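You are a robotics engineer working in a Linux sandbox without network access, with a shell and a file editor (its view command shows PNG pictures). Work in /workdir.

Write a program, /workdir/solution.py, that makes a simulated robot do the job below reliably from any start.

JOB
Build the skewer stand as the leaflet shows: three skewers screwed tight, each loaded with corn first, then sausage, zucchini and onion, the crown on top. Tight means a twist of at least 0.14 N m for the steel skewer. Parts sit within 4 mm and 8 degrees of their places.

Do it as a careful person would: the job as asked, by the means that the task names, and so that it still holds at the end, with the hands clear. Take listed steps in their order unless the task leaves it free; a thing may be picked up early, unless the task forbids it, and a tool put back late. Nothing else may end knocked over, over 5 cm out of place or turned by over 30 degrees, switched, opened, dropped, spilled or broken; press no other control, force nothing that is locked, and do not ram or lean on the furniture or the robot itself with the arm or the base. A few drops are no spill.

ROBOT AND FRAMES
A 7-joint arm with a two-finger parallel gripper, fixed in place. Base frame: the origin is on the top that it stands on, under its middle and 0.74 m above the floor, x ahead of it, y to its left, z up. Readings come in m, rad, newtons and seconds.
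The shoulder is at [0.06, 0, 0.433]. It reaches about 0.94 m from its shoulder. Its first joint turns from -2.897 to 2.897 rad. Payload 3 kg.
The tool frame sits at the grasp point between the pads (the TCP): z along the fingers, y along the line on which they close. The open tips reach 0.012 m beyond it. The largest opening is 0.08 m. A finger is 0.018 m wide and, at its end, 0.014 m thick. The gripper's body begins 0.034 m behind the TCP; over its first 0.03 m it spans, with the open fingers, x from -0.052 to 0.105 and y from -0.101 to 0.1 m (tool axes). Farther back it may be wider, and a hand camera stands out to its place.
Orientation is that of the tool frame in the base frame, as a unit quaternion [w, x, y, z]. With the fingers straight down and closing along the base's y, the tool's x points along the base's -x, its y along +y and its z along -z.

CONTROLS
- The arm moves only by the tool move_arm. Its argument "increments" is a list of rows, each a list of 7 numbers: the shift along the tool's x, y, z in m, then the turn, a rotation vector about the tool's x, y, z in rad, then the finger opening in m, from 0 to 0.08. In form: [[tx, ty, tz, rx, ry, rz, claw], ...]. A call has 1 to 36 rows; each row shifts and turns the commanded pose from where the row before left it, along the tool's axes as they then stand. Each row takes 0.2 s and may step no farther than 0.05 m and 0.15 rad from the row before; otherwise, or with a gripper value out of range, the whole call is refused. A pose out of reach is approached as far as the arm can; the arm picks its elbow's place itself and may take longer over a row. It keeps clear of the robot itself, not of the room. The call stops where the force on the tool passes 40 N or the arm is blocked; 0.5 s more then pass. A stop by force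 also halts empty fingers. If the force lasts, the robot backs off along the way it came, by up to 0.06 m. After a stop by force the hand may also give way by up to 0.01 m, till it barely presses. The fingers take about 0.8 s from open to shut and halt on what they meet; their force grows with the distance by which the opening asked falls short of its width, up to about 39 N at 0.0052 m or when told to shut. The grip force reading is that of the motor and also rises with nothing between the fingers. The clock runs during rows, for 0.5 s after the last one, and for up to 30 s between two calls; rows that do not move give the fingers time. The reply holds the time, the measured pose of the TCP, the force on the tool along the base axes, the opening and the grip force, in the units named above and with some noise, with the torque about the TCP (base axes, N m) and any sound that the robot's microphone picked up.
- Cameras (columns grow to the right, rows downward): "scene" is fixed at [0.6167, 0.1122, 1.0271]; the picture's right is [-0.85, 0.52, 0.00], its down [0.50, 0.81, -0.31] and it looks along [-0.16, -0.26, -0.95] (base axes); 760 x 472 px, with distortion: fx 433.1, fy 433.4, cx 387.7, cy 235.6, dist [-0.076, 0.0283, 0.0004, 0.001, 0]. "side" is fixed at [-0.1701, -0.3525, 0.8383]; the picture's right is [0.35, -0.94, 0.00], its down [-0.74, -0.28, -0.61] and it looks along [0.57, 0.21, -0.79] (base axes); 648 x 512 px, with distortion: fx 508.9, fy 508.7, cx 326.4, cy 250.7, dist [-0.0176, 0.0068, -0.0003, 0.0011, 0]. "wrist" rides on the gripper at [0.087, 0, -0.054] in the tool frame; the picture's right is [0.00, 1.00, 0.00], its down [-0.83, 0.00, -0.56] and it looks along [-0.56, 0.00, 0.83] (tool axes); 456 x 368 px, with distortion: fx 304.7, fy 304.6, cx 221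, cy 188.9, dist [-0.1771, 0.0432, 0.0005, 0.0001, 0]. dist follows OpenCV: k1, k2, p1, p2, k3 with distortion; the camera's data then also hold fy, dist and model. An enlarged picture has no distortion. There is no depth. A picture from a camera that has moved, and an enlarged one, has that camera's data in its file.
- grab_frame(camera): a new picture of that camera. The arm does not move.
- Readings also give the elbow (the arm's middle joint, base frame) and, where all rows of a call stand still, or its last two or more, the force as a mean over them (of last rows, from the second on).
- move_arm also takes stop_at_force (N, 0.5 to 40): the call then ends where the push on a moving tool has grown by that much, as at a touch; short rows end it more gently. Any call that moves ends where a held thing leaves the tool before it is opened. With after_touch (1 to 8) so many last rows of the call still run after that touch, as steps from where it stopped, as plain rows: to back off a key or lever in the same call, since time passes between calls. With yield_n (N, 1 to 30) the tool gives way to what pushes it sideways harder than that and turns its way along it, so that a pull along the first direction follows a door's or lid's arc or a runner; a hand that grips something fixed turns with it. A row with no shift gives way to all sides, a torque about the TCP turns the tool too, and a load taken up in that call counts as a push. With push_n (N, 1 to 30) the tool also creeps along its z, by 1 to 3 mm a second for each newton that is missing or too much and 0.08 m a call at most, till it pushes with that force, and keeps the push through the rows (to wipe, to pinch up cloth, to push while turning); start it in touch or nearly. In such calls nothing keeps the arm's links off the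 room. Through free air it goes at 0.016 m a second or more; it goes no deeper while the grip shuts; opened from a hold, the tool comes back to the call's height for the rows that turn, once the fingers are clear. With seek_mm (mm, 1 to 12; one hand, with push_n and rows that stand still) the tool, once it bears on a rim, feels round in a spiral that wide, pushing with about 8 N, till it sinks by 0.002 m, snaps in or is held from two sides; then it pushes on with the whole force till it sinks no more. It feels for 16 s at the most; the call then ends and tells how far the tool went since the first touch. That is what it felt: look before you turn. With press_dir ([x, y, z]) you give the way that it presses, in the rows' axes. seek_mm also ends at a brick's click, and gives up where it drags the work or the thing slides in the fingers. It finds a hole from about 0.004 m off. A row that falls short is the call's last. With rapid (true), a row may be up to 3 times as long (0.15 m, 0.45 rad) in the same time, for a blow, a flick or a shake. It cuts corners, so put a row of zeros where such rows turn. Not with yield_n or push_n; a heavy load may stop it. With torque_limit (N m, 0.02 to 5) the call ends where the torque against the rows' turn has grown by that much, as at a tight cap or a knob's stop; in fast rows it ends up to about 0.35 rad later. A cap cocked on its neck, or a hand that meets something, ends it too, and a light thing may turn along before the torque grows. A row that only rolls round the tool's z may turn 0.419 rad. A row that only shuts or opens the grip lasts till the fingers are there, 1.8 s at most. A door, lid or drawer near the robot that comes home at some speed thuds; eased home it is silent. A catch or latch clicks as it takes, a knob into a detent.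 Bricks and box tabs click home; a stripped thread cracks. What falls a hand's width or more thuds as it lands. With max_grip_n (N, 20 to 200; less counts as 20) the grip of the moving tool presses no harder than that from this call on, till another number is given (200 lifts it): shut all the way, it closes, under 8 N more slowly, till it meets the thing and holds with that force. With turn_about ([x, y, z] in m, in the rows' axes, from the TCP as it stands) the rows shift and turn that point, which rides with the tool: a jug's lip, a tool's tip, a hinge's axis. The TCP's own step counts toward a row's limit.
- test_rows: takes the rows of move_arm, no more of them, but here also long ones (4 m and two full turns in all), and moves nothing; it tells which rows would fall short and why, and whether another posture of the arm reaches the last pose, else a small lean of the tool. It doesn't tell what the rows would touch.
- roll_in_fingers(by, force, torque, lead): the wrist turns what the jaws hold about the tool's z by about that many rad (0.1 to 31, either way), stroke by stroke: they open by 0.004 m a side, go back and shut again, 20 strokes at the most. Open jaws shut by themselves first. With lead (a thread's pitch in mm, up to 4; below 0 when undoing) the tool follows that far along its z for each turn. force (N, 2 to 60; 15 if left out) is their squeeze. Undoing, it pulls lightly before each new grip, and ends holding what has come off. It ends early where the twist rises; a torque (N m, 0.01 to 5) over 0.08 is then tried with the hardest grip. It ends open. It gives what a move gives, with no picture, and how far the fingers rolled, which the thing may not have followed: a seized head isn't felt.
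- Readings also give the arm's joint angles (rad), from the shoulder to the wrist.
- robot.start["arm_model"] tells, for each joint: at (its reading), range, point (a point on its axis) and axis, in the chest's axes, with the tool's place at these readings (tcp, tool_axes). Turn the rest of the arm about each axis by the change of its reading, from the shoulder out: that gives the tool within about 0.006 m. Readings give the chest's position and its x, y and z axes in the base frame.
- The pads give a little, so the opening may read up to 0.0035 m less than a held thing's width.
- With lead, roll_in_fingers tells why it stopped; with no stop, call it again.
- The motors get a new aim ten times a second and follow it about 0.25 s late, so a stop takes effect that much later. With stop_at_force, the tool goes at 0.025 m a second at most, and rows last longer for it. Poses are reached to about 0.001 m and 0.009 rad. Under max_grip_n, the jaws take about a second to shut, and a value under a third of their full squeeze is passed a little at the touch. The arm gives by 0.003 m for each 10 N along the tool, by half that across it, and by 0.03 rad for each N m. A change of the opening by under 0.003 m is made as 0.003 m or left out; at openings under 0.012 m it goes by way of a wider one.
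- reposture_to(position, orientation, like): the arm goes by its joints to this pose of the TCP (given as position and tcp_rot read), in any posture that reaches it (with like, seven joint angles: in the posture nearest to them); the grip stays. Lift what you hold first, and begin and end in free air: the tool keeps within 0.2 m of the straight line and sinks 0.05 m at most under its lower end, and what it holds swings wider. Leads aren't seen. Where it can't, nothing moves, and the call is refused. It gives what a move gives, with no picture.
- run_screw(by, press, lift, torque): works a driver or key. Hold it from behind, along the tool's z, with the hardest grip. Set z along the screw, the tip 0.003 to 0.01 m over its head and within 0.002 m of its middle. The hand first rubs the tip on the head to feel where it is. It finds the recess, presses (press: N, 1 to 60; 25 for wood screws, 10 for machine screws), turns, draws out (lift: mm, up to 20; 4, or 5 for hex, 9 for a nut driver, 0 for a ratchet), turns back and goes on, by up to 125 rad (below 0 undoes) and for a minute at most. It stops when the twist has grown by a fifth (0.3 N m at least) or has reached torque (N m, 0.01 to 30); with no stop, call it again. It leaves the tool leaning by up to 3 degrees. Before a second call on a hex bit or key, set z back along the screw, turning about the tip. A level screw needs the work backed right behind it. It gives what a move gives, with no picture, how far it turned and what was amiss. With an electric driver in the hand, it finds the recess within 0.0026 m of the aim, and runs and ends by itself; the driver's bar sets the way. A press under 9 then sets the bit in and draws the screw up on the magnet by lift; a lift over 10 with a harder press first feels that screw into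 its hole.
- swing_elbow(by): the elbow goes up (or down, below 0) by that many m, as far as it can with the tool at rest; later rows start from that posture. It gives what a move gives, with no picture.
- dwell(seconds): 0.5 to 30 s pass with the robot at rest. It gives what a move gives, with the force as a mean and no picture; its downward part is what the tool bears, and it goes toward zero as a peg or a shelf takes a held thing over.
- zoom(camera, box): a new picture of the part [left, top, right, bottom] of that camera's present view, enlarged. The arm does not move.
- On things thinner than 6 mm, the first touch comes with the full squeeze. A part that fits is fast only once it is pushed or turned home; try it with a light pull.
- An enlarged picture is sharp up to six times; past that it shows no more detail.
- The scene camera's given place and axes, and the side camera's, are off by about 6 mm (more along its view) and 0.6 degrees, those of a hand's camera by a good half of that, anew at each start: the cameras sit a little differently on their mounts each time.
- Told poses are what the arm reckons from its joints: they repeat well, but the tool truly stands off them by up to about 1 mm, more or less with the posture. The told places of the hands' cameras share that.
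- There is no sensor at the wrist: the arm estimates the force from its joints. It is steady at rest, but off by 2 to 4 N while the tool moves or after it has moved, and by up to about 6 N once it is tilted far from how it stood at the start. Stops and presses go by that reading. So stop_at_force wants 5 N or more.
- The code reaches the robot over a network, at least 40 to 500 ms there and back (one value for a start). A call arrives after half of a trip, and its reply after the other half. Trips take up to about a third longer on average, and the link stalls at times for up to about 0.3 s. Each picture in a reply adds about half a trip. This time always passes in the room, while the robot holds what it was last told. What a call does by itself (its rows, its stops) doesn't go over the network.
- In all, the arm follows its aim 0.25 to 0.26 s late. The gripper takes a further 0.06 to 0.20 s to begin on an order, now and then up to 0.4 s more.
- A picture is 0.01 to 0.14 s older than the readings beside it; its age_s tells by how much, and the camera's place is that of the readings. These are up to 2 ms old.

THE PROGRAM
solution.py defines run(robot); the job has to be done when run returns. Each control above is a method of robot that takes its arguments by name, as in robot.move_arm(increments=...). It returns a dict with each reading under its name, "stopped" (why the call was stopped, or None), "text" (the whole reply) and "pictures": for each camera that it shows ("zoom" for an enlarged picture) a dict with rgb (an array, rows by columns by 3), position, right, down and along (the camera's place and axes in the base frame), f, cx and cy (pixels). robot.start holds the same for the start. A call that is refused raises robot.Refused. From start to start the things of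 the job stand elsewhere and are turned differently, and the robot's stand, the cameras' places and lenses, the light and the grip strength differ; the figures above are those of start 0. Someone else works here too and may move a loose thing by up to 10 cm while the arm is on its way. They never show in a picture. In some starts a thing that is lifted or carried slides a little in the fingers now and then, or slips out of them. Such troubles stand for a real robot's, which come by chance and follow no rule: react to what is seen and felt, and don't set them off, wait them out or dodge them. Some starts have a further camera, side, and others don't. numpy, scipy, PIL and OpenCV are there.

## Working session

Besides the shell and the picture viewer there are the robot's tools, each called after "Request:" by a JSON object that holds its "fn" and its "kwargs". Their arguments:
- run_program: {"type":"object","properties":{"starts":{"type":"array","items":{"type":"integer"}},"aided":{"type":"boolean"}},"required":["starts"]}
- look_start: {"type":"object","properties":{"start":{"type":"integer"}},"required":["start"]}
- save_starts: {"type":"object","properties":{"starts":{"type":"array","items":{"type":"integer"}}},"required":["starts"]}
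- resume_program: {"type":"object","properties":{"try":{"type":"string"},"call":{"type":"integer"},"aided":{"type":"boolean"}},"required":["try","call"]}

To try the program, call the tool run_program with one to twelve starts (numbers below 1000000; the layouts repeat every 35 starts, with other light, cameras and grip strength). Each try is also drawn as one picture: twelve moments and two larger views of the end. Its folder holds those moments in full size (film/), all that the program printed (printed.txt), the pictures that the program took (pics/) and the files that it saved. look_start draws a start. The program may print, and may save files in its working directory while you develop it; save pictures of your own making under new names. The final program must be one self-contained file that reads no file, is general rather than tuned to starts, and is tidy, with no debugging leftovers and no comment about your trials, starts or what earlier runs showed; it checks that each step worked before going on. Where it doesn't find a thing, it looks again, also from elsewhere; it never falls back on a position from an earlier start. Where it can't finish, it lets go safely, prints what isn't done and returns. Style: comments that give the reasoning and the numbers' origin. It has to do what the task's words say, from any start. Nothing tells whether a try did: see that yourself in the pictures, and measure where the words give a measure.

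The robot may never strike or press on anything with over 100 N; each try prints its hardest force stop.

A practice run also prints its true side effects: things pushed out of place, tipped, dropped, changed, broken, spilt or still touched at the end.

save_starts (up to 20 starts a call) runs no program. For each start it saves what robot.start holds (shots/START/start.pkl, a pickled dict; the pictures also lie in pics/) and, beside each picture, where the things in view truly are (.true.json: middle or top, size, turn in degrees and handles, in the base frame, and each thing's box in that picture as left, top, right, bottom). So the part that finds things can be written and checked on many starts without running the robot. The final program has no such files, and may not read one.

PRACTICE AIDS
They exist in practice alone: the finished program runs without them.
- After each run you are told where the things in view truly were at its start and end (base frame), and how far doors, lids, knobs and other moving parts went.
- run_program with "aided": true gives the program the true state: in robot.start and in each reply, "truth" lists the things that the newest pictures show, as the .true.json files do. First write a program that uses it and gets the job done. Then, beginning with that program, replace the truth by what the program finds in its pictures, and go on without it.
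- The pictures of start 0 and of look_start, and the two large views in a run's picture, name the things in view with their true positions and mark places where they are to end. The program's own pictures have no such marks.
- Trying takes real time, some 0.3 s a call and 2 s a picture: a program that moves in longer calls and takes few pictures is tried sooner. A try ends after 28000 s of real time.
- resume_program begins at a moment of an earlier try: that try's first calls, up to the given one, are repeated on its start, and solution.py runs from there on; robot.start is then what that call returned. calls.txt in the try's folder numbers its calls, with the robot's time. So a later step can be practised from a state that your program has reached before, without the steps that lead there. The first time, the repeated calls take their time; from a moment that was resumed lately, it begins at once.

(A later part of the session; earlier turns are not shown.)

View /workdir/runs/082_start311/film.png

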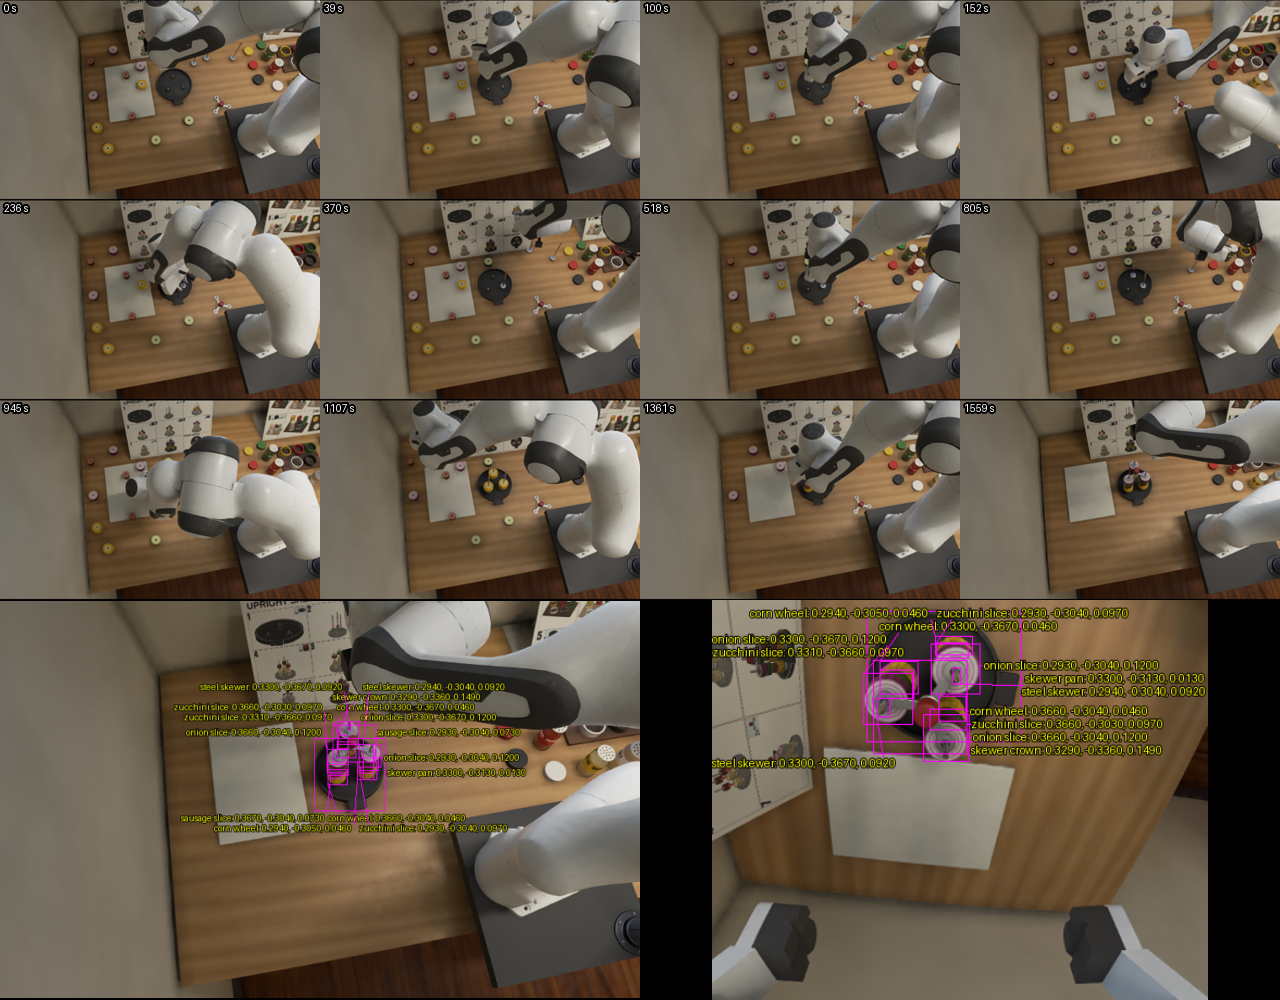

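```bash
cd /workdir && cat src/a_base.py src/b_sizes.py src/c_view.py src/d_fit.py
```

```text
"""Build the skewer stand that the leaflet shows.

Three steel skewers are screwed onto the studs of a pan. Each then gets corn, sausage, zucchini and
onion, and the crown goes over the three tips.

Only the hand camera is used. It surveys the table, is calibrated on the pan, and looks again just
before a part is taken, just before it is put on, and after. Every way of the hand is checked against a
model of the room and of all parts. A step that goes wrong raises a Setback: the hand gets clear, looks
for what has slipped or been moved, and the step begins anew.

Lengths are in m and angles in rad; a pose is a 4 x 4 matrix. Sizes and colours are measured in
calibrated pictures, unless a comment names the job or the robot's description as their origin.
"""
from collections import namedtuple
from contextlib import suppress
from copy import copy
from functools import cache, partial
from itertools import chain, combinations, permutations, product, repeat

import cv2
import numpy as np
from scipy.spatial import cKDTree
from scipy.spatial.transform import Rotation

# ------------------------------------------------------------------------------------------- geometry

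UP = np.array([0.0, 0.0, 1.0])
TURN = 2 * np.pi


def pose(position=(0, 0, 0), turn=(0, 0, 0)):
    """A pose from a position and either a rotation vector or a matrix of axes."""
    result = np.eye(4)
    result[:3, :3] = turn if np.ndim(turn) == 2 else Rotation.from_rotvec(turn).as_matrix()
    result[:3, 3] = position
    return result


def place(frame, points):
    return np.asarray(points) @ frame[:3, :3].T + frame[:3, 3]


def inverse(frame):
    return pose(-frame[:3, 3] @ frame[:3, :3], frame[:3, :3].T)


def shifted(frame, by):
    return pose(by) @ frame


def rotation_vector(frame):
    return Rotation.from_matrix(frame[:3, :3]).as_rotvec()


def tilt(frame):
    """The angle between a frame's z axis and the vertical."""
    return np.arccos(np.clip(frame[2, 2], -1, 1))


def unit(vectors):
    return vectors / (np.linalg.norm(vectors, axis=-1, keepdims=True) + 1e-12)


def dot(a, b):
    return (a * b).sum(-1, keepdims=True)


def heading(vector):
    return np.arctan2(vector[1], vector[0])


def level(angle):
    """The level unit vector with this heading."""
    return np.stack([np.cos(angle), np.sin(angle), np.zeros_like(angle)], -1)


def wrap(angle):
    return (angle + np.pi) % TURN - np.pi


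def apart(a, b):
    """Distance on the table's plane."""
    return np.linalg.norm(np.asarray(a)[..., :2] - np.asarray(b)[..., :2], axis=-1)


def circle(radius, height, count=48, centre=(0, 0, 0)):
    return radius * level(np.arange(count) * TURN / count) + height * UP + centre


def line(start, end, step):
    count = int(np.ceil(np.linalg.norm(np.subtract(end, start)) / step)) + 1
    return np.linspace(start, end, count)


def square(centre, half, cell, height):
    """Points of a level square, as rows by columns by 3."""
    steps = np.arange(-half, half + cell / 2, cell)
    x, y = np.meshgrid(steps + centre[0], steps + centre[1])
    return np.stack([x, y, np.full_like(x, height)], -1)


def ramp(value, low, high):
    """0 at low, 1 at high and straight between."""
    return np.clip((value - low) / (high - low), 0, 1)


# ----------------------------------------------------------------------------------- sizes and colours

# From the robot's description: the shoulder, and the hand camera's place and axis in the tool frame.
SHOULDER = np.array([0.06, 0.0, 0.433])
EYE, EYE_AXIS = (0.087, 0, -0.054), (-0.56, 0, 0.83)
FINGERS_DOWN = pose(turn=np.diag([-1.0, 1.0, -1.0]))
WIDE_OPEN = 0.08
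PLATE = np.array([[-0.19, -0.13, 0.06], [0.157, 0.217, 0.102]])  # opposite corners of its foot plate

# Every part's own axes start at the middle of its underside, with z up.
PAN_RADIUS, PAN_HEIGHT = 0.0848, 0.0193
PAN_INSIDE, PAN_FLOOR = 0.078, 0.008
HANDLE_END, HANDLE_SIDE = 0.1074, 0.022  # the pan's x points along its handle
HANDLE_UNDERSIDE, HANDLE_TOP = 0.015, 0.018
STUD_CIRCLE, STUD_TOP = 0.042, 0.025  # three studs; one is opposite the handle
FOOT_RADIUS, FOOT_HEIGHT = 0.0135, 0.018  # a skewer's threaded foot
ROD_RADIUS, SKEWER_LENGTH = 0.003, 0.156
HOLE_RADIUS = 0.004  # in the slices and in the crown's rings
RING_RADIUS, RING_HEIGHT = 0.0105, 0.004  # the crown's x points to one of its three rings
KNOB_RADIUS, KNOB_TOP = 0.011, 0.034

Colour = namedtuple("Colour", "warm pink")  # ranges of View.tones, from light to shade
Food = namedtuple("Food", "radius height face cut skin")  # face is the radius of the cut face
FOODS = {  # in the order that the job asks for
    "corn": Food(0.023, 0.028, 0.0212,
                 cut=Colour((0.45, 1.5), (-1.5, -0.55)), skin=Colour((0.5, 1.3), (-1.2, -0.55))),
    "sausage": Food(0.016, 0.026, 0.016,
                    cut=Colour((-0.1, 0.1), (0.3, 0.4)), skin=Colour((0.3, 1.2), (0.2, 0.45))),
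    "zucchini": Food(0.0215, 0.022, 0.0211,
                     cut=Colour((-0.38, -0.25), (-0.19, -0.11)), skin=Colour((-0.4, 0.3), (-1.5, -0.6))),
    "onion": Food(0.023, 0.024, 0.0217,
                  cut=Colour((-0.6, -0.45), (0.22, 0.3)), skin=Colour((-0.5, 0.05), (0.7, 1.9))),
}

# The table stands in a corner. Its own axes start there: x along the side wall, y along the back
# wall. The leaflet, an A3 card, leans towards the back wall on a narrower prop.
TABLE_DEPTH = 0.795
WORK_WIDTH = 0.92  # beyond it stand the jars and the leaflet of another job
LEAFLET_FROM, LEAFLET_TO, LEAFLET_FOOT = 0.238, 0.661, 0.19
LEAFLET_LEAN, LEAFLET_TOP, OVERHANG = np.radians(30), 0.264, 0.06
BOARD_HEIGHT = 0.009
BOARD = np.array([[0.207, 0.112, -0.01], [0.498, 0.33, BOARD_HEIGHT]])  # the cutting board


def top_of(kind):
    """Height of the face by which a part is known."""
    return FOODS[kind].height if kind in FOODS else {"skewer": FOOT_HEIGHT, "crown": KNOB_TOP}[kind]


# ------------------------------------------------------------------------------------------- pictures

Tones = namedtuple("Tones", "bright warm pink seen")


def told_pose(picture):
    axes = np.stack([picture[name] for name in ("right", "down", "along")], 1)
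    return pose(picture["position"], Rotation.from_matrix(axes).as_matrix())


class Camera:
    """What all pictures of the hand camera share: its seat on the hand and its colour cast."""

    def __init__(self, start):
        tool = pose(start["position"], np.transpose(start["arm_model"]["tool_axes"]))
        self.seat = inverse(tool) @ told_pose(start["pictures"]["wrist"])
        self.error = np.eye(4)  # from the told seat to the true one
        self.doubt = 0.005  # how far it may still be off; at first as the robot's description says
        self.wood = np.zeros(2)  # warmth and pinkness of the table


class View:
    """One picture of the hand camera, read by points in the base frame."""

    def __init__(self, picture, camera, opening):
        self.camera, self.opening = camera, opening
        self.told = told_pose(picture)
        self.tool = self.told @ inverse(camera.seat)
        self.focal = np.array([picture["f"], picture.get("fy", picture["f"])])
        self.middle = np.array([picture["cx"], picture["cy"]])
        self.distortion = picture.get("dist", (0, 0, 0, 0, 0))
        self.rgb = cv2.GaussianBlur(picture["rgb"].astype(np.float32), (0, 0), 0.7)  # against the grain
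        self.open = np.zeros(self.rgb.shape[:2], np.uint8)
        self.open[2:-2, 2:-2] = 1
        for side in (-1, 1):
            self.hide(place(self.tool, self.finger(side)))

    def finger(self, side):
        """Corners round a finger, in tool axes, grown by the doubt in the camera's seat."""
        grow, inner = self.camera.doubt, self.opening / 2
        profile = ((-grow, 0.013 + grow), (0.016 + grow, 0.013 + grow), (-grow, -0.03), (0.03 + grow, -0.03))
        return [(x * (0.011 + grow), side * (inner + y), z) for x in (-1, 1) for y, z in profile]

    def hide(self, corners):
        """Leave out the part of the picture that a near body with these corners covers."""
        hull = cv2.convexHull(np.round(self.pixels(corners)).astype(np.int32))
        cv2.fillConvexPoly(self.open, hull, 0)

    @property
    def pose(self):
        return self.told @ self.camera.error

    @property
    def eye(self):
        return self.pose[:3, 3]

    def footprint(self):
        """Middle and half the side of a square that holds what the view shows well of the table."""
        axis = self.pose[:3, 2]
        reach = self.eye[2] / max(-axis[2], 0.6)
        return self.eye + reach * axis, min(0.9 * reach, 0.45)

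    def pixels(self, points, error=None):
        """Where points appear, by OpenCV's lens model; error is another seat to try for the camera."""
        frame = self.pose if error is None else self.told @ error
        local = (np.asarray(points) - frame[:3, 3]) @ frame[:3, :3]
        flat = local[..., :2] / np.maximum(local[..., 2:], 1e-4)
        # The model holds only inside the picture: keep what lies far out, far out.
        x, y = flat[..., 0].clip(-3, 3), flat[..., 1].clip(-3, 3)
        r2 = np.minimum(x * x + y * y, 1.6)
        k1, k2, p1, p2, k3 = self.distortion
        gain = 1 + r2 * (k1 + r2 * (k2 + r2 * k3))
        bent = np.stack([x * gain + 2 * p1 * x * y + p2 * (r2 + 2 * x * x),
                         y * gain + 2 * p2 * x * y + p1 * (r2 + 2 * y * y)], -1)
        return bent * self.focal + self.middle

    def read(self, pixels):
        """Colours at a grid of pixels, and whether each is in open view."""
        grid = np.atleast_2d(pixels.T).T.astype(np.float32).reshape(len(pixels), -1, 2)
        rgb = cv2.remap(self.rgb, grid, None, cv2.INTER_LINEAR, borderMode=cv2.BORDER_REPLICATE)
        seen = cv2.remap(self.open, grid, None, cv2.INTER_NEAREST) > 0
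        return rgb.reshape(*pixels.shape[:-1], 3), seen.reshape(pixels.shape[:-1])

    def tones(self, points):
        """Brightness, warmth and pinkness at these points, and whether each is seen.

        All three are logarithms, so shadow changes only the first. Warmth (red over blue) and
        pinkness (red and blue over green) count from the table's wood, which takes out the colour
        cast of the light and the camera.
        """
        rgb, seen = self.read(self.pixels(points))
        red, green, blue = np.moveaxis(np.log(rgb + 4), -1, 0)
        return Tones((red + green + blue) / 3, red - blue - self.camera.wood[0],
                     red + blue - 2 * green - self.camera.wood[1], seen)


# ----------------------------------------------------------------------------------- fitting outlines

# A shape is a function of the eye's place (in the shape's axes) that lists the edges in sight, each
# point as its place, the edge's direction and its contrast. Walking along an edge, its inside is on
# the left. The contrast says how the three tones change from the inside out; ANY takes any change.
ANY, BRIGHTER, DARKER, WARMER, COOLER = (0, 0, 0), (1, 0, 0), (-1, 0, 0), (0, 1, 0), (0, -1, 0)
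TONE_AXES = np.array([[1 / 3, 1 / 3, 1 / 3], [1, 0, -1], [1, -2, 1]])
CLEAR_EDGE = 0.12  # change over two pixels; grain alone stays under half of it
FIXED = np.zeros(6)  # no doubt in a pose
Fit = namedtuple("Fit", "pose support count")  # support is the share of the counted points that fit


def edge(points, along, contrast):
    return np.hstack([points, *(np.broadcast_to(one, np.shape(points)) for one in (along, contrast))])


def straight_edge(start, end, contrast, step):
    return edge(line(start, end, step), np.subtract(end, start), contrast)


def round_edge(radius, height, contrast, count, centre=(0, 0, 0), keep=None):
    """A level circle; keep picks its points by their outward directions and places."""
    outward, points = circle(1, 0, count), circle(radius, height, count, centre)
    edges = edge(points, np.cross(UP, outward), contrast)
    return edges if keep is None else edges[keep(outward, points)]


def facing(eye, low, high):
    """Picks the points of a circle by the cosine between their outward direction and the eye."""
    def keep(outward, points):
        cosine = dot(outward, unit(eye - points))[:, 0]
        return (cosine >= low) & (cosine <= high)
    return keep


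class Probe:
    """Strength of a picture's edges across each point of a shape, up to reach from it."""

    def __init__(self, view, shape, frame, reach):
        body, along, contrast = np.hsplit(shape(place(inverse(frame), view.eye)), 3)
        points = place(frame, body)
        pixels = view.pixels(points)
        tangent = unit(view.pixels(place(frame, body + 1e-4 * along)) - pixels)
        normal = tangent[:, ::-1] * [-1, 1]
        self.scale = np.median(np.linalg.norm(points - view.eye, axis=1)) / view.focal[0]  # m a pixel
        self.half = int(np.clip(reach / self.scale, 3, 45))

        # Three strips side by side across each point, averaged against the grain.
        across = np.arange(-self.half - 1, self.half + 2)[None, :, None] * normal[:, None]
        strips = [view.read(pixels[:, None] + across + side * tangent[:, None]) for side in (-1.5, 0, 1.5)]
        rgb, seen = np.mean([colours for colours, _ in strips], 0), strips[1][1]
        slope = (rgb[:, 2:] - rgb[:, :-2]) / (rgb.mean(1, keepdims=True) + 8) @ TONE_AXES.T
        strength = np.where(contrast.any(1)[:, None], (slope * contrast[:, None]).sum(2),
                            np.linalg.norm(slope * [1, 0.7, 0.5], axis=2))
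        in_view = seen[:, self.half - 1:self.half + 4].all(1)
        self.strength = (strength * (seen[:, 2:] & seen[:, :-2]))[in_view]

        # How far each point moves across its edge, in pixels, as the shape's pose (six numbers) and
        # the camera's seat (six more) change.
        nudges = [pose(step[:3], step[3:]) for step in np.eye(6) * 1e-5]
        moved = [view.pixels(place(frame @ nudge, body)) for nudge in nudges]
        moved += [view.pixels(points, view.camera.error @ nudge) for nudge in nudges]
        self.gain = ((np.array(moved) - pixels) * normal).sum(2).T[in_view] / 1e-5

    def score(self, changes, blur):
        """For each change of those twelve numbers, how much edge lies within blur of the moved points."""
        width = max(blur / self.scale, 0.5)
        near = cv2.dilate(self.strength.clip(0, 2.5 * CLEAR_EDGE), np.ones((1, 1 + 2 * int(width / 2))))
        near = cv2.GaussianBlur(near, (2 * int(width) + 3, 1), width / 2 + 0.3)
        near[:, [0, -1]] = 0
        index = np.round(changes @ self.gain.T).astype(int).clip(-self.half, self.half) + self.half
        return near[np.arange(len(near)), index].sum(1)

    def peaks(self):
        """Where the best edge lies for each point (m, outward), and how clear it is (0 to 1)."""
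        offset, rows = np.arange(-self.half, self.half + 1), np.arange(len(self.strength))
        index = (self.strength * np.exp(-0.5 * (offset / self.half) ** 2))[:, 1:-1].argmax(1) + 1
        before, peak, after = (self.strength[rows, index + k] for k in (-1, 0, 1))
        vertex = 0.5 * (after - before) / np.maximum(2 * peak - before - after, 1e-6)  # of their parabola
        clear = (peak > CLEAR_EDGE / 2) & (peak >= before) & (peak >= after)
        return (offset[index] + vertex.clip(-0.5, 0.5)) * self.scale, clear * ramp(peak, 0, CLEAR_EDGE)

    def hits(self, slack):
        """For each point, whether a clear edge lies on it."""
        offset, clear = self.peaks()
        return (clear > 0.5) & (abs(offset) < max(2 * slack, 1.2 * self.scale))


def fit(shape, guess, views, doubt, reach, seat_doubt=FIXED, slack=0.0004):
    """Move a shape from its guessed pose till its edges lie on those in the views.

    doubt holds the spreads of the guess (shifts, then turns, in the shape's axes; 0 holds one fast)
    and reach how far its edges may be off. With seat_doubt the camera's seat is corrected too. slack
    is how far a real edge may lie from the ideal one: about a pixel, seen from near.
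    """
    camera, seat = views[0].camera, views[0].camera.error
    spread, change = np.r_[doubt, seat_doubt], np.zeros(12)

    def frame():
        return guess @ pose(change[:3], change[3:6])

    def probes(within):
        camera.error = seat @ pose(change[6:9], change[9:])
        found = (Probe(view, shape, frame(), within) for view in views)
        return [probe for probe in found if len(probe.gain) >= 8]

    # Textures hold many false edges, so random guesses of the whole outline come first, ever closer
    # round the best so far.
    random = np.random.default_rng(0)
    for share in (1, 0.5, 0.25):
        guesses = random.normal(size=(1500, 12)) * spread * share
        guesses[0] = 0
        scores = (probe.score(guesses, reach * share / 5) for probe in probes(reach * share))
        change += guesses[sum(scores, np.zeros(len(guesses))).argmax()]

    # Then least squares, ever stricter with stray edges. Errors along an outline are not independent:
    # a view counts as a dozen points, however many were read.
    for share in (4, 3, 2, 1.5, 1, 1):
        normal, right = np.eye(12), -change / np.maximum(spread, 1e-12)
        for probe in probes(2 * slack * share):
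            offset, clear = probe.peaks()
            limit = max(slack, probe.scale / 2)
            weight = clear / (1 + (offset / (limit * share)) ** 2) ** 2 * 12 / len(offset) / limit ** 2
            gain = probe.gain * probe.scale * spread
            normal, right = normal + gain.T * weight @ gain, right + gain.T * weight @ offset
        change += np.linalg.solve(normal, right) * spread

    hits = [hit for probe in probes(2 * slack) for hit in probe.hits(slack)]
    return Fit(frame(), np.mean(hits) if hits else 0.0, len(hits))


def likelier(near, wide):
    """A wide search always finds a few more edges in the background, so it has to win clearly."""
    return wide if wide.support > near.support + 0.2 else near


def drum_edges(eye, radius, low, high, waist=None):
    """The outline of an upright cylinder, which may bulge to a waist, and the rim of its top."""
    waist = waist or radius
    spread = np.arccos(min(waist / np.linalg.norm(eye[:2]), 1))
    right, left = (waist * level(heading(eye) + side * spread) for side in (1, -1))
    lower, upper = ((low + share * (high - low)) * UP for share in (0.25, 0.75))
    return np.vstack([round_edge(radius, high, ANY, 36),
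                      round_edge(radius, low, ANY, 36, keep=facing(eye, 0.15, 1)),
                      straight_edge(right + lower, right + upper, ANY, 0.004),
                      straight_edge(left + upper, left + lower, ANY, 0.004)])


def slice_shape(food, eye):
    return np.vstack([round_edge(HOLE_RADIUS, food.height, BRIGHTER, 30),
                      drum_edges(eye, food.face, 0.0, food.height, food.radius)])


def skewer_shape(_eye):
    """Only the top of the foot shows well: its side and the rod mirror the table."""
    return round_edge(FOOT_RADIUS, FOOT_HEIGHT, ANY, 48)


def crown_shape(eye):
    """The knob, and the rings but for where their arms join them."""
    edges = [drum_edges(eye, KNOB_RADIUS, 0.012, KNOB_TOP)]
    for ring in circle(STUD_CIRCLE, 0, 3):
        edges += [round_edge(HOLE_RADIUS, RING_HEIGHT, ANY, 16, ring),
                  round_edge(RING_RADIUS, RING_HEIGHT, ANY, 24, ring, facing(np.zeros(3), -1, 0.7))]
    return np.vstack(edges)


def pan_shape(eye):
    """The dark pan's outline against the table: far rim, near bottom, and the handle."""
    contrast = np.add(BRIGHTER, 0.5 * np.array(WARMER))

    def beside_handle(low, high):
        return lambda outward, points: facing(eye, low, high)(outward, points) & (outward[:, 0] < 0.95)

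    edges = [round_edge(PAN_RADIUS, PAN_HEIGHT, contrast, 120, keep=beside_handle(-1, 0)),
             round_edge(PAN_RADIUS, 0.0, contrast, 120, keep=beside_handle(0.1, 1))]
    # Only the handle's short sides tell the pan's heading, so they are read the most densely.
    for start, end, step in (((0.087, -HANDLE_SIDE), (HANDLE_END - 0.003, -HANDLE_SIDE), 0.001),
                             ((HANDLE_END - 0.003, HANDLE_SIDE), (0.087, HANDLE_SIDE), 0.001),
                             ((HANDLE_END, -0.016), (HANDLE_END, 0.016), 0.004)):
        along = np.subtract(end, start)
        side_in_sight = (eye[:2] - start) @ [along[1], -along[0]] > 0
        height = HANDLE_UNDERSIDE if side_in_sight else HANDLE_TOP
        edges.append(straight_edge((*start, height), (*end, height), contrast, step))
    return np.vstack(edges)


SHAPES = {"skewer": skewer_shape, "crown": crown_shape,
          **{kind: partial(slice_shape, food) for kind, food in FOODS.items()}}
```

```bash
cd /workdir && cat src/e_spot.py src/f_world.py
```

```text
# ------------------------------------------------------------------------------------- spotting parts

# A view is read on a level square at the height of a part's top. There the part has its true size
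# and is round, wherever it appears in the picture.
CELL = 0.0015  # a pixel, seen from 0.45
BOARD_FRINGE = 0.005  # how far the board's edge may show beside its place, by blur and slant
Sighting = namedtuple("Sighting", "score pose")


def ring_mean(layer, inner, outer, cell=CELL):
    """For each cell of a square, the layer's mean over a ring round it."""
    distance = apart(square((0, 0), np.ceil(outer / cell) * cell, cell, 0), (0, 0))
    kernel = ramp(distance, outer + cell / 2, outer - cell / 2)
    if inner:
        kernel *= ramp(distance, inner - cell / 2, inner + cell / 2)
    return cv2.filter2D(layer.astype(np.float32), -1, kernel / kernel.sum(), borderType=cv2.BORDER_CONSTANT)


def summits(score, points, least, spacing, cell=CELL):
    """The scores and places where a score peaks above least, best first."""
    size = 2 * int(spacing / cell) + 1
    score = score.astype(np.float32)
    tops = (score >= cv2.dilate(score, np.ones((size, size)))) & (score > least)
    return sorted(zip(score[tops], points[tops]), key=lambda top: -top[0])


def likeness(tones, colour):
    """How well tones fit a colour: 1 within its ranges, and falling off as far as the grain spreads."""
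    warm = tones.warm - tones.warm.clip(*colour.warm)
    pink = tones.pink - tones.pink.clip(*colour.pink)
    return tones.seen * np.exp(-0.5 * ((warm / 0.19) ** 2 + (pink / 0.115) ** 2))


def steel(tones):
    """Bare metal mirrors the ceiling, so it is far cooler than wood."""
    return tones.seen * ramp(tones.warm, -0.25, -0.45)


def red(tones):
    """The crown's knob. A sausage is less pink, an onion's skin pinker and cooler."""
    return tones.seen * ramp(tones.pink, 0.35, 0.52) * ramp(tones.pink - tones.warm, 0.9, 0.68)


def iron(tones, scene):
    """The pan is as cool as steel, but far darker than most of a scene."""
    usual = np.percentile(scene.bright[scene.seen], 75) if scene.seen.any() else 0
    return steel(tones) * ramp(tones.bright, usual - 0.3, usual - 0.6)


def spot_slices(kind, view, centre, half):
    """Slices lying flat: a disc of the cut face's colour with a dark hole, which jar lids lack."""
    food = FOODS[kind]
    inner = 0.014 if kind == "corn" else 0.006  # corn has a pale core
    outer, height = food.radius - 0.004, food.height + BOARD_HEIGHT / 2  # on the table or on the board
    points = square(centre, half, CELL, height)
    tones = view.tones(points)
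    hole = ring_mean(tones.bright, 0.006, 0.009) - ring_mean(tones.bright, 0, 0.003)
    score = ring_mean(likeness(tones, food.cut), inner, outer) * hole.clip(0, 1)
    for _, point in summits(score, points, 0.08, 0.012):
        # Edges and print pass that test on average; a slice passes it on all of eight sides.
        middle, rim, face = (view.tones(circle(radius, 0, count, point))
                             for radius, count in ((0.002, 8), (0.0075, 32), ((inner + outer) / 2, 32)))
        depth = rim.bright.reshape(8, -1).mean(1).min() - middle.bright.mean()
        sides = np.sort(likeness(face, food.cut).reshape(8, -1).mean(1))
        value = rim.seen.all() * ramp(depth, 0.03, 0.25) * (sides.mean() + sides[1]) / 2
        yield Sighting(value, pose(point - height * UP))


def spot_skewers(view, centre, half):
    """Standing skewers: the foot's top is a small cool disc, not as pink as onion, with wood all round."""
    points = square(centre, half, CELL, FOOT_HEIGHT)
    tones = view.tones(points)
    step = ring_mean(tones.warm, 0.016, 0.021) - ring_mean(tones.warm, 0.005, 0.012)
    score = ring_mean(steel(tones), 0.005, 0.012) * ramp(step, 0.1, 0.7)
    score *= ramp(ring_mean(steel(tones), 0.017, 0.022), 0.5, 0.15)
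    score *= ramp(ring_mean(tones.pink, 0.005, 0.012), 0.4, 0.25) * (ring_mean(tones.seen, 0, 0.018) > 0.9)
    for value, point in summits(score, points, 0.2, 0.015):
        yield Sighting(value, pose(point - FOOT_HEIGHT * UP))


def spot_crown(view, centre, half):
    """A red knob with three steel arms."""
    points = square(centre, half, CELL, 0.03)
    tones = view.tones(points)
    score = ring_mean(red(tones), 0, 0.007) - ring_mean(red(tones), 0.016, 0.022)
    score *= ring_mean(tones.seen, 0, 0.018) > 0.9  # half a knob would give a wrong middle and heading
    angles = np.radians(np.arange(0, 360, 3))
    spokes = level(angles)[:, None] * np.linspace(0.018, 0.036, 8)[:, None]
    for _, point in summits(score, points, 0.3, 0.015):
        around = view.tones(spokes + [*point[:2], RING_HEIGHT])
        arms = (steel(around) + 0.4 * ~around.seen).mean(1).reshape(3, -1).mean(0)
        contrast = arms - np.roll(arms, len(arms) // 2)  # against the gaps between the arms
        contrast = (contrast + np.roll(contrast, 1) + np.roll(contrast, -1)) / 3
        yield Sighting(contrast.max(), pose([*point[:2], 0], angles[contrast.argmax()] * UP))


def spot_pan(view, centre, half):
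    """A large, dark, colourless disc with a handle."""
    cell = 2 * CELL
    points = square(centre, half, cell, PAN_HEIGHT)
    tones = view.tones(points)
    dark = iron(tones, tones)
    score = ring_mean(dark, 0.068, 0.082, cell) - ring_mean(dark, 0.089, 0.103, cell)
    angles = np.radians(np.arange(0, 360, 2))
    handle = np.array(list(product(np.linspace(0.09, 0.104, 4), np.linspace(-0.018, 0.018, 9), [-0.003])))
    for value, point in summits(score, points, 0.45, 0.05, cell):
        handles = np.array([place(pose(point, angle * UP), handle) for angle in angles])
        match = iron(view.tones(handles), tones).mean(1)
        yield Sighting(value * match.max(), pose(point - PAN_HEIGHT * UP, angles[match.argmax()] * UP))


SPOTTERS = {"pan": spot_pan, "skewer": spot_skewers, "crown": spot_crown,
            **{kind: partial(spot_slices, kind) for kind in FOODS}}


def spot(view, kind, centre, half, least=0.3):
    """Upright parts of a kind that the view shows in a square round a place, best first."""
    found = (one for one in SPOTTERS[kind](view, centre, half) if one.score >= least)
    return sorted(found, key=lambda one: -one.score)


def spot_askew(view, kind, room):
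    """Middles of what may be a fallen part: a patch of a slice's skin, or a foot of steel."""
    cell, radius = 2 * CELL, FOODS[kind].radius if kind in FOODS else FOOT_RADIUS
    points = square(*view.footprint(), cell, radius)
    tones, beyond = view.tones(points), room.past_board(points)
    if kind in FOODS:
        layer = likeness(tones, FOODS[kind].skin)
    else:  # the board has the colour of steel, but only its edge glints as a knurled foot does
        rough = ring_mean(abs(tones.bright - ring_mean(tones.bright, 0, 0.006, cell)), 0, 0.005, cell)
        stands_out = np.where(beyond < -BOARD_FRINGE, ramp(rough, 0.025, 0.06), beyond > BOARD_FRINGE)
        layer = steel(tones) * (1 - iron(tones, tones)) * stands_out
    score = ring_mean(layer, 0, radius, cell) - 2 * ring_mean(layer, radius + 0.006, radius + 0.012, cell)
    return [point for _, point in summits(score, points, 0.2, 0.03, cell) if room.shows(view.eye, point)
            and room.distance(line(point, point + 0.05 * UP, 0.05)).min() > 0.012]


def slice_match(food, view, middles, axes):
    """For guessed poses of a slice: how much of it a view would show, and how much of that fits."""
    outward = np.tile(circle(1, 0, 18), (4, 1))
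    steps = np.repeat([[-3], [-1], [1], [3]], 18, 0)
    # Four rings on the skin and two on each face; all these points stand for about the same area.
    skin = food.radius * outward + steps / 8 * food.height * UP
    faces = food.radius * (0.55 + 0.1 * abs(steps)) * outward + np.sign(steps) * food.height / 2 * UP
    points = np.vstack([skin, faces]) @ axes + middles
    normals = np.vstack([outward, np.sign(steps) * UP]) @ axes
    tones = view.tones(points)
    area = tones.seen * dot(unit(view.eye - points), normals)[..., 0].clip(0)
    on_skin = np.arange(points.shape[1]) < len(skin)
    match = np.where(on_skin, likeness(tones, food.skin), likeness(tones, food.cut))
    return area.sum(1), (area * match).sum(1)


def skewer_match(room, view, middles, axes):
    """The same for a toppled skewer: its upper side is cooler or brighter than what lies on both sides.

    On the board, which is as cool, it is darker or brighter instead, and has nothing to lean on.
    """
    heights = np.r_[np.repeat([0.004, 0.014], 3), np.linspace(0.026, 0.15, 16)][:, None]
    offsets = np.r_[[-0.006, 0, 0.006] * 2, np.zeros(16)][:, None]  # six points on the foot, then the rod
    radii = np.where(heights < FOOT_HEIGHT, FOOT_RADIUS, ROD_RADIUS)
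    points = middles + (heights - FOOT_HEIGHT / 2) * axes[:, 2:]
    across, sight = unit(np.cross(axes[:, 2:], view.eye - middles)), points - view.eye
    left, right = (view.tones(points + side * (radii + 0.0035) * across) for side in (-1, 1))
    inside = view.tones(points + offsets * across + 0.8 * radii * UP)
    brighter = inside.bright - np.maximum(left.bright, right.bright)
    darker = np.minimum(left.bright, right.bright) - inside.bright
    cooler = np.minimum(left.warm, right.warm) - inside.warm
    beyond = room.past_board(view.eye + sight * (BOARD_HEIGHT - view.eye[2]) / sight[..., 2:])
    low = points[..., 2] < BOARD_HEIGHT + 2 * FOOT_RADIUS
    step = np.where(beyond < 0, 2 * low * np.maximum(darker, brighter), np.maximum(cooler, 0.5 * brighter))
    seen = left.seen & inside.seen & right.seen & (abs(beyond) > BOARD_FRINGE)
    afloat = room.headroom(points) > 0.7 * radii[:, 0]  # else its shadow would draw it into the table
    return seen.sum(1), (seen * afloat * ramp(step, 0, 0.3)).sum(1)


def fit_askew(kind, middle, views, room):
    """The pose of a slice or a skewer that may lie any way, from guesses ever closer round the best."""
    match = partial(slice_match, FOODS[kind]) if kind in FOODS else partial(skewer_match, room)
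    neutral = 0.5 if kind in FOODS else 0.2  # a point that fits less than this counts against a guess
    best, random = np.tile([*middle, 0, 0], (20, 1)), np.random.default_rng(0)
    for shift, turn in zip((0.004, 0.005, 0.004, 0.003, 0.0015, 0.0007), (1.1, 0.4, 0.15, 0.07, 0.04, 0.02)):
        scatter = random.normal(size=(200, *best.shape)) * (shift, shift, shift, turn, turn)
        guesses = np.vstack([best, *(best + scatter)])
        axes = Rotation.from_rotvec(np.pad(guesses[:, 3:], ((0, 0), (0, 1)))).as_matrix().transpose(0, 2, 1)
        shown, right = np.sum([match(view, guesses[:, None, :3], axes) for view in views], 0)
        order = np.argsort(neutral * shown - right)
        best, winner = guesses[order[:len(best)]], order[0]
    frame = pose(best[0, :3], axes[winner].T)
    if kind in FOODS and tilt(frame) > np.pi / 2:  # its faces are alike
        frame = frame @ FINGERS_DOWN
    return Fit(frame @ pose(-top_of(kind) / 2 * UP), right[winner] / max(shown[winner], 1), shown[winner])


def fallen_pose(kind, middle, views, room):
    """The pose of a slice or a skewer that lies or stands about here, or None if the views show none."""
    found = fit_askew(kind, middle, views, room)
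    if kind == "skewer":
        # It may stand on the table, in the pan or on a stud; or on the board, where its edge shows less.
        rise, least = (0, 0.5) if room.past_board(middle) < 0 else (0.008, 0.7)
        guess = pose((*middle[:2], BOARD_HEIGHT))
        standing = fit(skewer_shape, guess, views, (0.007, 0.007, rise, 0, 0, 0), 0.02)
        if standing.support > least and standing.count > 90:
            return standing.pose
    elif found.support > 0.55 and tilt(found.pose) < 0.7:  # face up, its edges tell more than its colours
        found = fit(SHAPES[kind], found.pose, views, (0.003, 0.003, 0.003, 0.15, 0.15, 0), 0.008)
        return found.pose if found.support > 0.5 else None
    # A real part fits by 0.8 or more. Any bright edge looks much like a thin rod, so that must fit best.
    return found.pose if found.support > (0.7 if kind in FOODS else 0.78) and found.count > 35 else None


# ------------------------------------------------------------------------------------------ clearance

# Twist is the hand's heading less that of the arm; at 0 the camera is on the robot's side. The arm's
# model allows -119 to 209 degrees, of which 14 at each end are kept in reserve.
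TWIST_MIDDLE, TWIST_PLAY = np.radians(45), np.radians(150)
AMPLE = 0.03  # any wider gap is as good as this one


class Box:
    """A block in some frame's axes, with its edges rounded by a radius."""

    def __init__(self, low, high, frame=pose(), rounding=0.0):
        self.pose, self.rounding = frame @ pose(np.add(low, high) / 2), rounding
        self.half = (np.subtract(high, low) / 2 - rounding).clip(0)
        self.corners = place(self.pose, np.unique(self.half * list(product((-1, 1), repeat=3)), axis=0))

    def distance_within(self, points):
        """Distance of points given in the block's own axes; below 0 inside."""
        beyond = abs(points) - self.half
        return np.linalg.norm(beyond.clip(0), axis=-1) + beyond.max(-1).clip(max=0) - self.rounding

    def distance(self, points):
        return self.distance_within(place(inverse(self.pose), points))

    def rim(self, step):
        """Points round the edge of the top."""
        corners = self.corners[[1, 5, 7, 3, 1]]
        return np.vstack([line(start, end, step) for start, end in zip(corners, corners[1:])])


def hand_boxes(opening):
    """The hand and wrist in tool axes; fingers and body as in the robot's description."""
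    boxes = [
        Box((-0.022, -0.102, -0.10), (0.022, 0.102, -0.034), rounding=0.008),  # body
        Box((-0.053, -0.015, -0.083), (-0.02, 0.015, -0.045), rounding=0.003),  # cable socket
        Box((0.02, -0.005, -0.098), (0.085, 0.005, -0.071)),  # camera stalk
        Box((-0.013,) * 3, (0.013,) * 3, pose((0.094, 0, -0.068), (0, -0.597, 0))),  # camera
        Box((-0.044, -0.044, -0.156), (0.044, 0.044, -0.104), rounding=0.026),  # last link
        Box((-0.03, -0.094, -0.145), (0.03, 0, -0.10), rounding=0.02),  # its grip
        Box((-0.007, 0.03, -0.128), (0.007, 0.098, -0.09), rounding=0.007),  # the cable
        Box((-0.046, -0.046, -0.30), (0.046, 0.046, -0.11), rounding=0.046),  # its motor
    ]
    for side in (pose(), pose(turn=np.pi * UP)):
        boxes.append(Box((-0.009, opening / 2, -0.012), (0.009, opening / 2 + 0.014, 0.012), side))
        boxes.append(Box((-0.011, opening / 2, -0.037), (0.011, opening / 2 + 0.027, -0.012), side))
    return boxes


def drums(kind):
    """A part as upright cylinders: the middle of each one's underside, its radius and its height."""
    middle = np.zeros(3)
    if kind in FOODS:
        return [(middle, FOODS[kind].radius, FOODS[kind].height)]
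    if kind == "skewer":
        return [(middle, FOOT_RADIUS, FOOT_HEIGHT), (middle, ROD_RADIUS, SKEWER_LENGTH)]
    if kind == "pan":
        corners = [(HANDLE_END - 0.01, side * (HANDLE_SIDE - 0.01), 0) for side in (-1, 1)]
        return [(middle, PAN_RADIUS, PAN_HEIGHT),
                *((corner, 0.011, PAN_HEIGHT) for corner in corners),
                *((stud, ROD_RADIUS, STUD_TOP) for stud in -circle(STUD_CIRCLE, 0, 3))]
    return [(middle, KNOB_RADIUS, KNOB_TOP),
            *((ring, RING_RADIUS, RING_HEIGHT) for ring in circle(STUD_CIRCLE, 0, 3)),
            *((arm, 0.007, 2 * RING_HEIGHT) for arm in circle(STUD_CIRCLE / 2, 0, 3))]


def part_boxes(kind, frame):
    return [Box((-radius, -radius, 0), (radius, radius, height), frame @ pose(middle),
                rounding=min(radius, height) / 2.5) for middle, radius, height in drums(kind)]


@cache
def part_points(kind):
    """Points on a part's surface, 0.012 apart at most, so that no finger fits between."""
    return np.vstack([circle(radius, z, 3 + int(radius / 0.002), middle)
                      for middle, radius, height in drums(kind) for z in line([0], [height], 0.012)[:, 0]])


def hide_part(view, kind, frame):
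    """Leave a part out of a view, with 0.002 to spare for the error of its pose."""
    for middle, radius, height in drums(kind):
        rims = [circle(radius + 0.002, z, 12, middle) for z in (-0.001, height + 0.002)]
        view.hide(place(frame, np.vstack(rims)))


class Posture:
    """The arm's posture for each of some tool poses, with the elbow up or swung to the left.

    The lengths are those of the arm's model. The forearm's own axis runs steeper than the line from
    elbow to wrist, by CRANK; the last joint lies OFFSET beside the wrist and HAND behind the TCP.
    """
    UPPER, FORE, CRANK, OFFSET, HAND = 0.3266, 0.3928, 0.212, 0.088, 0.207
    STRETCHED = UPPER + FORE

    def __init__(self, tools, swing=0.0):
        axis = tools[:, :3, 2]
        behind = tools[:, :3, 3] - self.HAND * axis
        hinge = unit(np.cross(UP, behind - SHOULDER))
        for _ in range(4):  # the wrist's place and its hinge depend on each other
            aside = unit(np.cross(hinge, axis))
            wrist = behind + self.OFFSET * aside
            span = np.linalg.norm(wrist - SHOULDER, axis=1, keepdims=True)
            out, left = (wrist - SHOULDER) / span, unit(np.cross(UP, wrist - SHOULDER))
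            above = np.cos(swing) * np.cross(out, left) + np.sin(swing) * left
            left = np.cross(above, out)
            cosine = (span ** 2 + self.FORE ** 2 - self.UPPER ** 2) / (2 * span * self.FORE)
            bend = np.arccos(cosine.clip(-1, 1))
            forearm = np.cos(bend + self.CRANK) * out - np.sin(bend + self.CRANK) * above
            # Where forearm and tool are nearly in line, the elbow gives way instead of the hinge.
            across = np.cross(forearm, axis)
            hinge = unit(across * np.sign(dot(across, left)) + 0.25 * left)
        self.wrist, self.span = wrist, span[:, 0]
        self.wrist_bend = np.arctan2(dot(across, hinge), dot(forearm, axis))[:, 0]
        self.twist = np.arctan2(-dot(tools[:, :3, 0], hinge), dot(tools[:, :3, 0], aside))[:, 0]

        # The links as balls. The forearm bulges to the left; rather than bend the wrist backward,
        # the arm may roll that bulge round the tool's axis.
        elbow = wrist - self.FORE * (np.cos(bend) * out - np.sin(bend) * above)
        balls = [(wrist - back * forearm + side * hinge, 0.05)
                 for back, side in product((0, 0.08, 0.16), (0, 0.04, 0.08))]
        for roll in np.outer((-1.9, -1.3, -0.65, 0.65, 1.3, 1.9), ramp(self.wrist_bend, 0.15, -0.2)):
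            bulge = Rotation.from_rotvec(roll[:, None] * axis).apply(wrist + 0.08 * hinge - behind)
            balls.append((behind + bulge, 0.05))
        balls += [(wrist - back * forearm, 0.065) for back in (0.24, 0.32)]
        balls += [(elbow + side * left, 0.07) for side in (-0.05, 0.05)]
        self.balls = np.stack([centre for centre, _ in balls], 1)
        self.radii = np.array([radius for _, radius in balls])

    def possible(self):
        """Whether the joints allow each pose: their ranges in the model, less a margin."""
        return ((self.span > 0.222) & (self.span < self.STRETCHED - 0.003) & (self.wrist_bend > -0.45)
                & (abs(wrap(self.twist - TWIST_MIDDLE)) < TWIST_PLAY))


def corner_gaps(distance, tools, boxes):
    """For each tool pose, the least of a distance over the rounded corners of these boxes."""
    corners = np.vstack([box.corners for box in boxes])
    rounding = np.concatenate([np.full(len(box.corners), box.rounding) for box in boxes])
    placed = corners @ tools[:, :3, :3].transpose(0, 2, 1) + tools[:, None, :3, 3]
    return (distance(placed) - rounding).min(1)


def narrowed(gaps, points, tools, boxes):
    """Each tool pose's gap, or the distance from its boxes to these points if that is less."""
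    gaps, tree = gaps.copy(), cKDTree(points)
    for box in boxes:
        # Only points that could narrow the gap count, and none where the hand is deep in something.
        frames = tools @ box.pose
        reach = (np.linalg.norm(box.half) + box.rounding + gaps.clip(0)) * (gaps > -0.01)
        near = tree.query_ball_point(frames[:, :3, 3], reach, return_sorted=False)
        owner = np.repeat(np.arange(len(tools)), [len(some) for some in near])
        offset = points[np.fromiter(chain(*near), int)] - frames[owner, :3, 3]
        local = np.einsum("ni,nij->nj", offset, frames[owner, :3, :3])
        np.minimum.at(gaps, owner, box.distance_within(local))
    return gaps


class Room:
    """What stands fast: blocks, and points on the thin things that could poke the hand's flat sides.

    Each of the three poses gives the table's axes as they fit the walls, the leaflet or the board.
    """

    def __init__(self, corner, leaflet, board):
        slope = pose((LEAFLET_FOOT, 0, 0), (0, -LEAFLET_LEAN, 0))
        length = LEAFLET_TOP / np.cos(LEAFLET_LEAN)
        self.corner, self.board, plate = corner, Box(*BOARD, board), Box(*PLATE)
        card = Box((-0.006, LEAFLET_FROM, 0), (0, LEAFLET_TO, length), leaflet @ slope)
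        prop = Box((-0.13, LEAFLET_FROM + OVERHANG, 0), (0, LEAFLET_TO - OVERHANG, length), leaflet @ slope)
        self.screens = [card, prop, plate]
        self.fixtures = [
            card, prop,
            Box((-1, -1, -1), (2, 0, 2), corner),  # side wall
            Box((-1, -1, -1), (-0.005, 2, 2), corner),  # back wall
            Box((-1, 0.3, 0.23), (0.03, 2, 2), corner),  # its window frame
            Box((-0.13, WORK_WIDTH, 0), (0, 2, length), corner @ slope),  # the other leaflet
            Box((0, WORK_WIDTH, 0), (0.52, 2, 0.13), corner),  # the jars
        ]
        self.stand = [plate, Box((-0.085, -0.085, -0.43), (0.085, 0.085, 0.1), pose(SHOULDER), 0.085)]
        inward, upward = (line([0], [end], 0.01)[:, 0] for end in (OVERHANG, length))
        card_ends = product([-0.002], [*LEAFLET_FROM + inward, *LEAFLET_TO - inward], upward)
        self.points = np.vstack([place(leaflet @ slope, list(card_ends)),
                                 *(plate.rim(0.012) - drop * UP for drop in (0, 0.04))])

    def distance(self, points, blocks=None):
        return np.min([block.distance(points) for block in blocks or self.fixtures + self.stand], 0)

    def headroom(self, points):
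        """How far points are above the table or the cutting board."""
        return np.minimum(points[..., 2], self.board.distance(points))

    def past_board(self, points):
        """How far points lie beyond the board's edge, seen from above; below 0 on the board."""
        return (abs(place(inverse(self.board.pose), points)) - self.board.half)[..., :2].max(-1)

    def flat(self, frame):
        """A part's pose, laid flat on the board or, at least half a foot's radius from it, on the table."""
        height = BOARD_HEIGHT * (self.past_board(frame[:3, 3]) < FOOT_RADIUS / 2)
        return pose((*frame[:2, 3], height), heading(frame[:3, 0]) * UP)

    def rests(self, kind, frame):
        """How a part seen about here may lie, the likeliest first: flat, or propped on the board's edge."""
        below = frame[:3, 3] * [1, 1, 0]
        flat, beyond = self.flat(frame), self.past_board(below)
        if kind not in FOODS or not FOOT_RADIUS / 2 < beyond < FOODS[kind].radius + 0.015:
            return [flat]
        radius, height = FOODS[kind].radius, FOODS[kind].height
        local, inner = place(inverse(self.board.pose), below), self.board.half - 0.01  # its corners are round
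        outward = self.board.pose[:3, :3] @ unit((local - local.clip(-inner, inner)) * [1, 1, 0])
        # Propped up, its top face lies about 0.007 farther out than its underside.
        lean = np.arctan(BOARD_HEIGHT / (radius + np.clip(beyond - 0.007, 0, radius)))
        propped = pose(below + np.sin(lean) * (radius * UP - height * outward), lean * np.cross(UP, outward))
        return [propped, flat] if beyond < radius + 0.003 else [flat, propped]

    def in_line(self, eye, point):
        """Whether neither the leaflet nor the plate lies between an eye and a point."""
        return self.distance(line(eye, point, 0.005), self.screens).min() > 0

    def on_table(self, point, margin):
        x, y, _ = place(inverse(self.corner), point)
        return margin < x < TABLE_DEPTH - margin and margin < y < WORK_WIDTH - margin

    def shows(self, eye, point, margin=0.01):
        """Whether something that an eye seems to see at a point can be a thing on the table."""
        return self.on_table(point, margin) and self.in_line(eye, point)

    def above_table(self, tools, boxes):
        """For each tool pose, whether the boxes clear table and board by more than the arm's error."""
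        gaps = corner_gaps(self.headroom, tools, boxes).clip(max=0.002)
        return narrowed(gaps, self.board.rim(0.004), tools, boxes) > 0.0015

    def clearance(self, tools, boxes, points):
        """For each tool pose, the least gap from arm and boxes to the room or these points."""
        gaps = corner_gaps(self.distance, tools, boxes).clip(max=AMPLE)
        points = np.vstack([points, self.points])
        tall = cKDTree(points[points[:, 2] > PLATE[1, 2] + 0.001])  # the arm itself never gets lower
        for swing in (-0.15, 0.3):  # on the way down the elbow drifts, mostly to the left
            arm = Posture(tools, swing)
            to_balls = np.minimum(self.distance(arm.balls, self.fixtures), tall.query(arm.balls)[0])
            gaps = np.minimum(gaps, (to_balls - arm.radii).min(1))
        return narrowed(gaps, points, tools, boxes)
```

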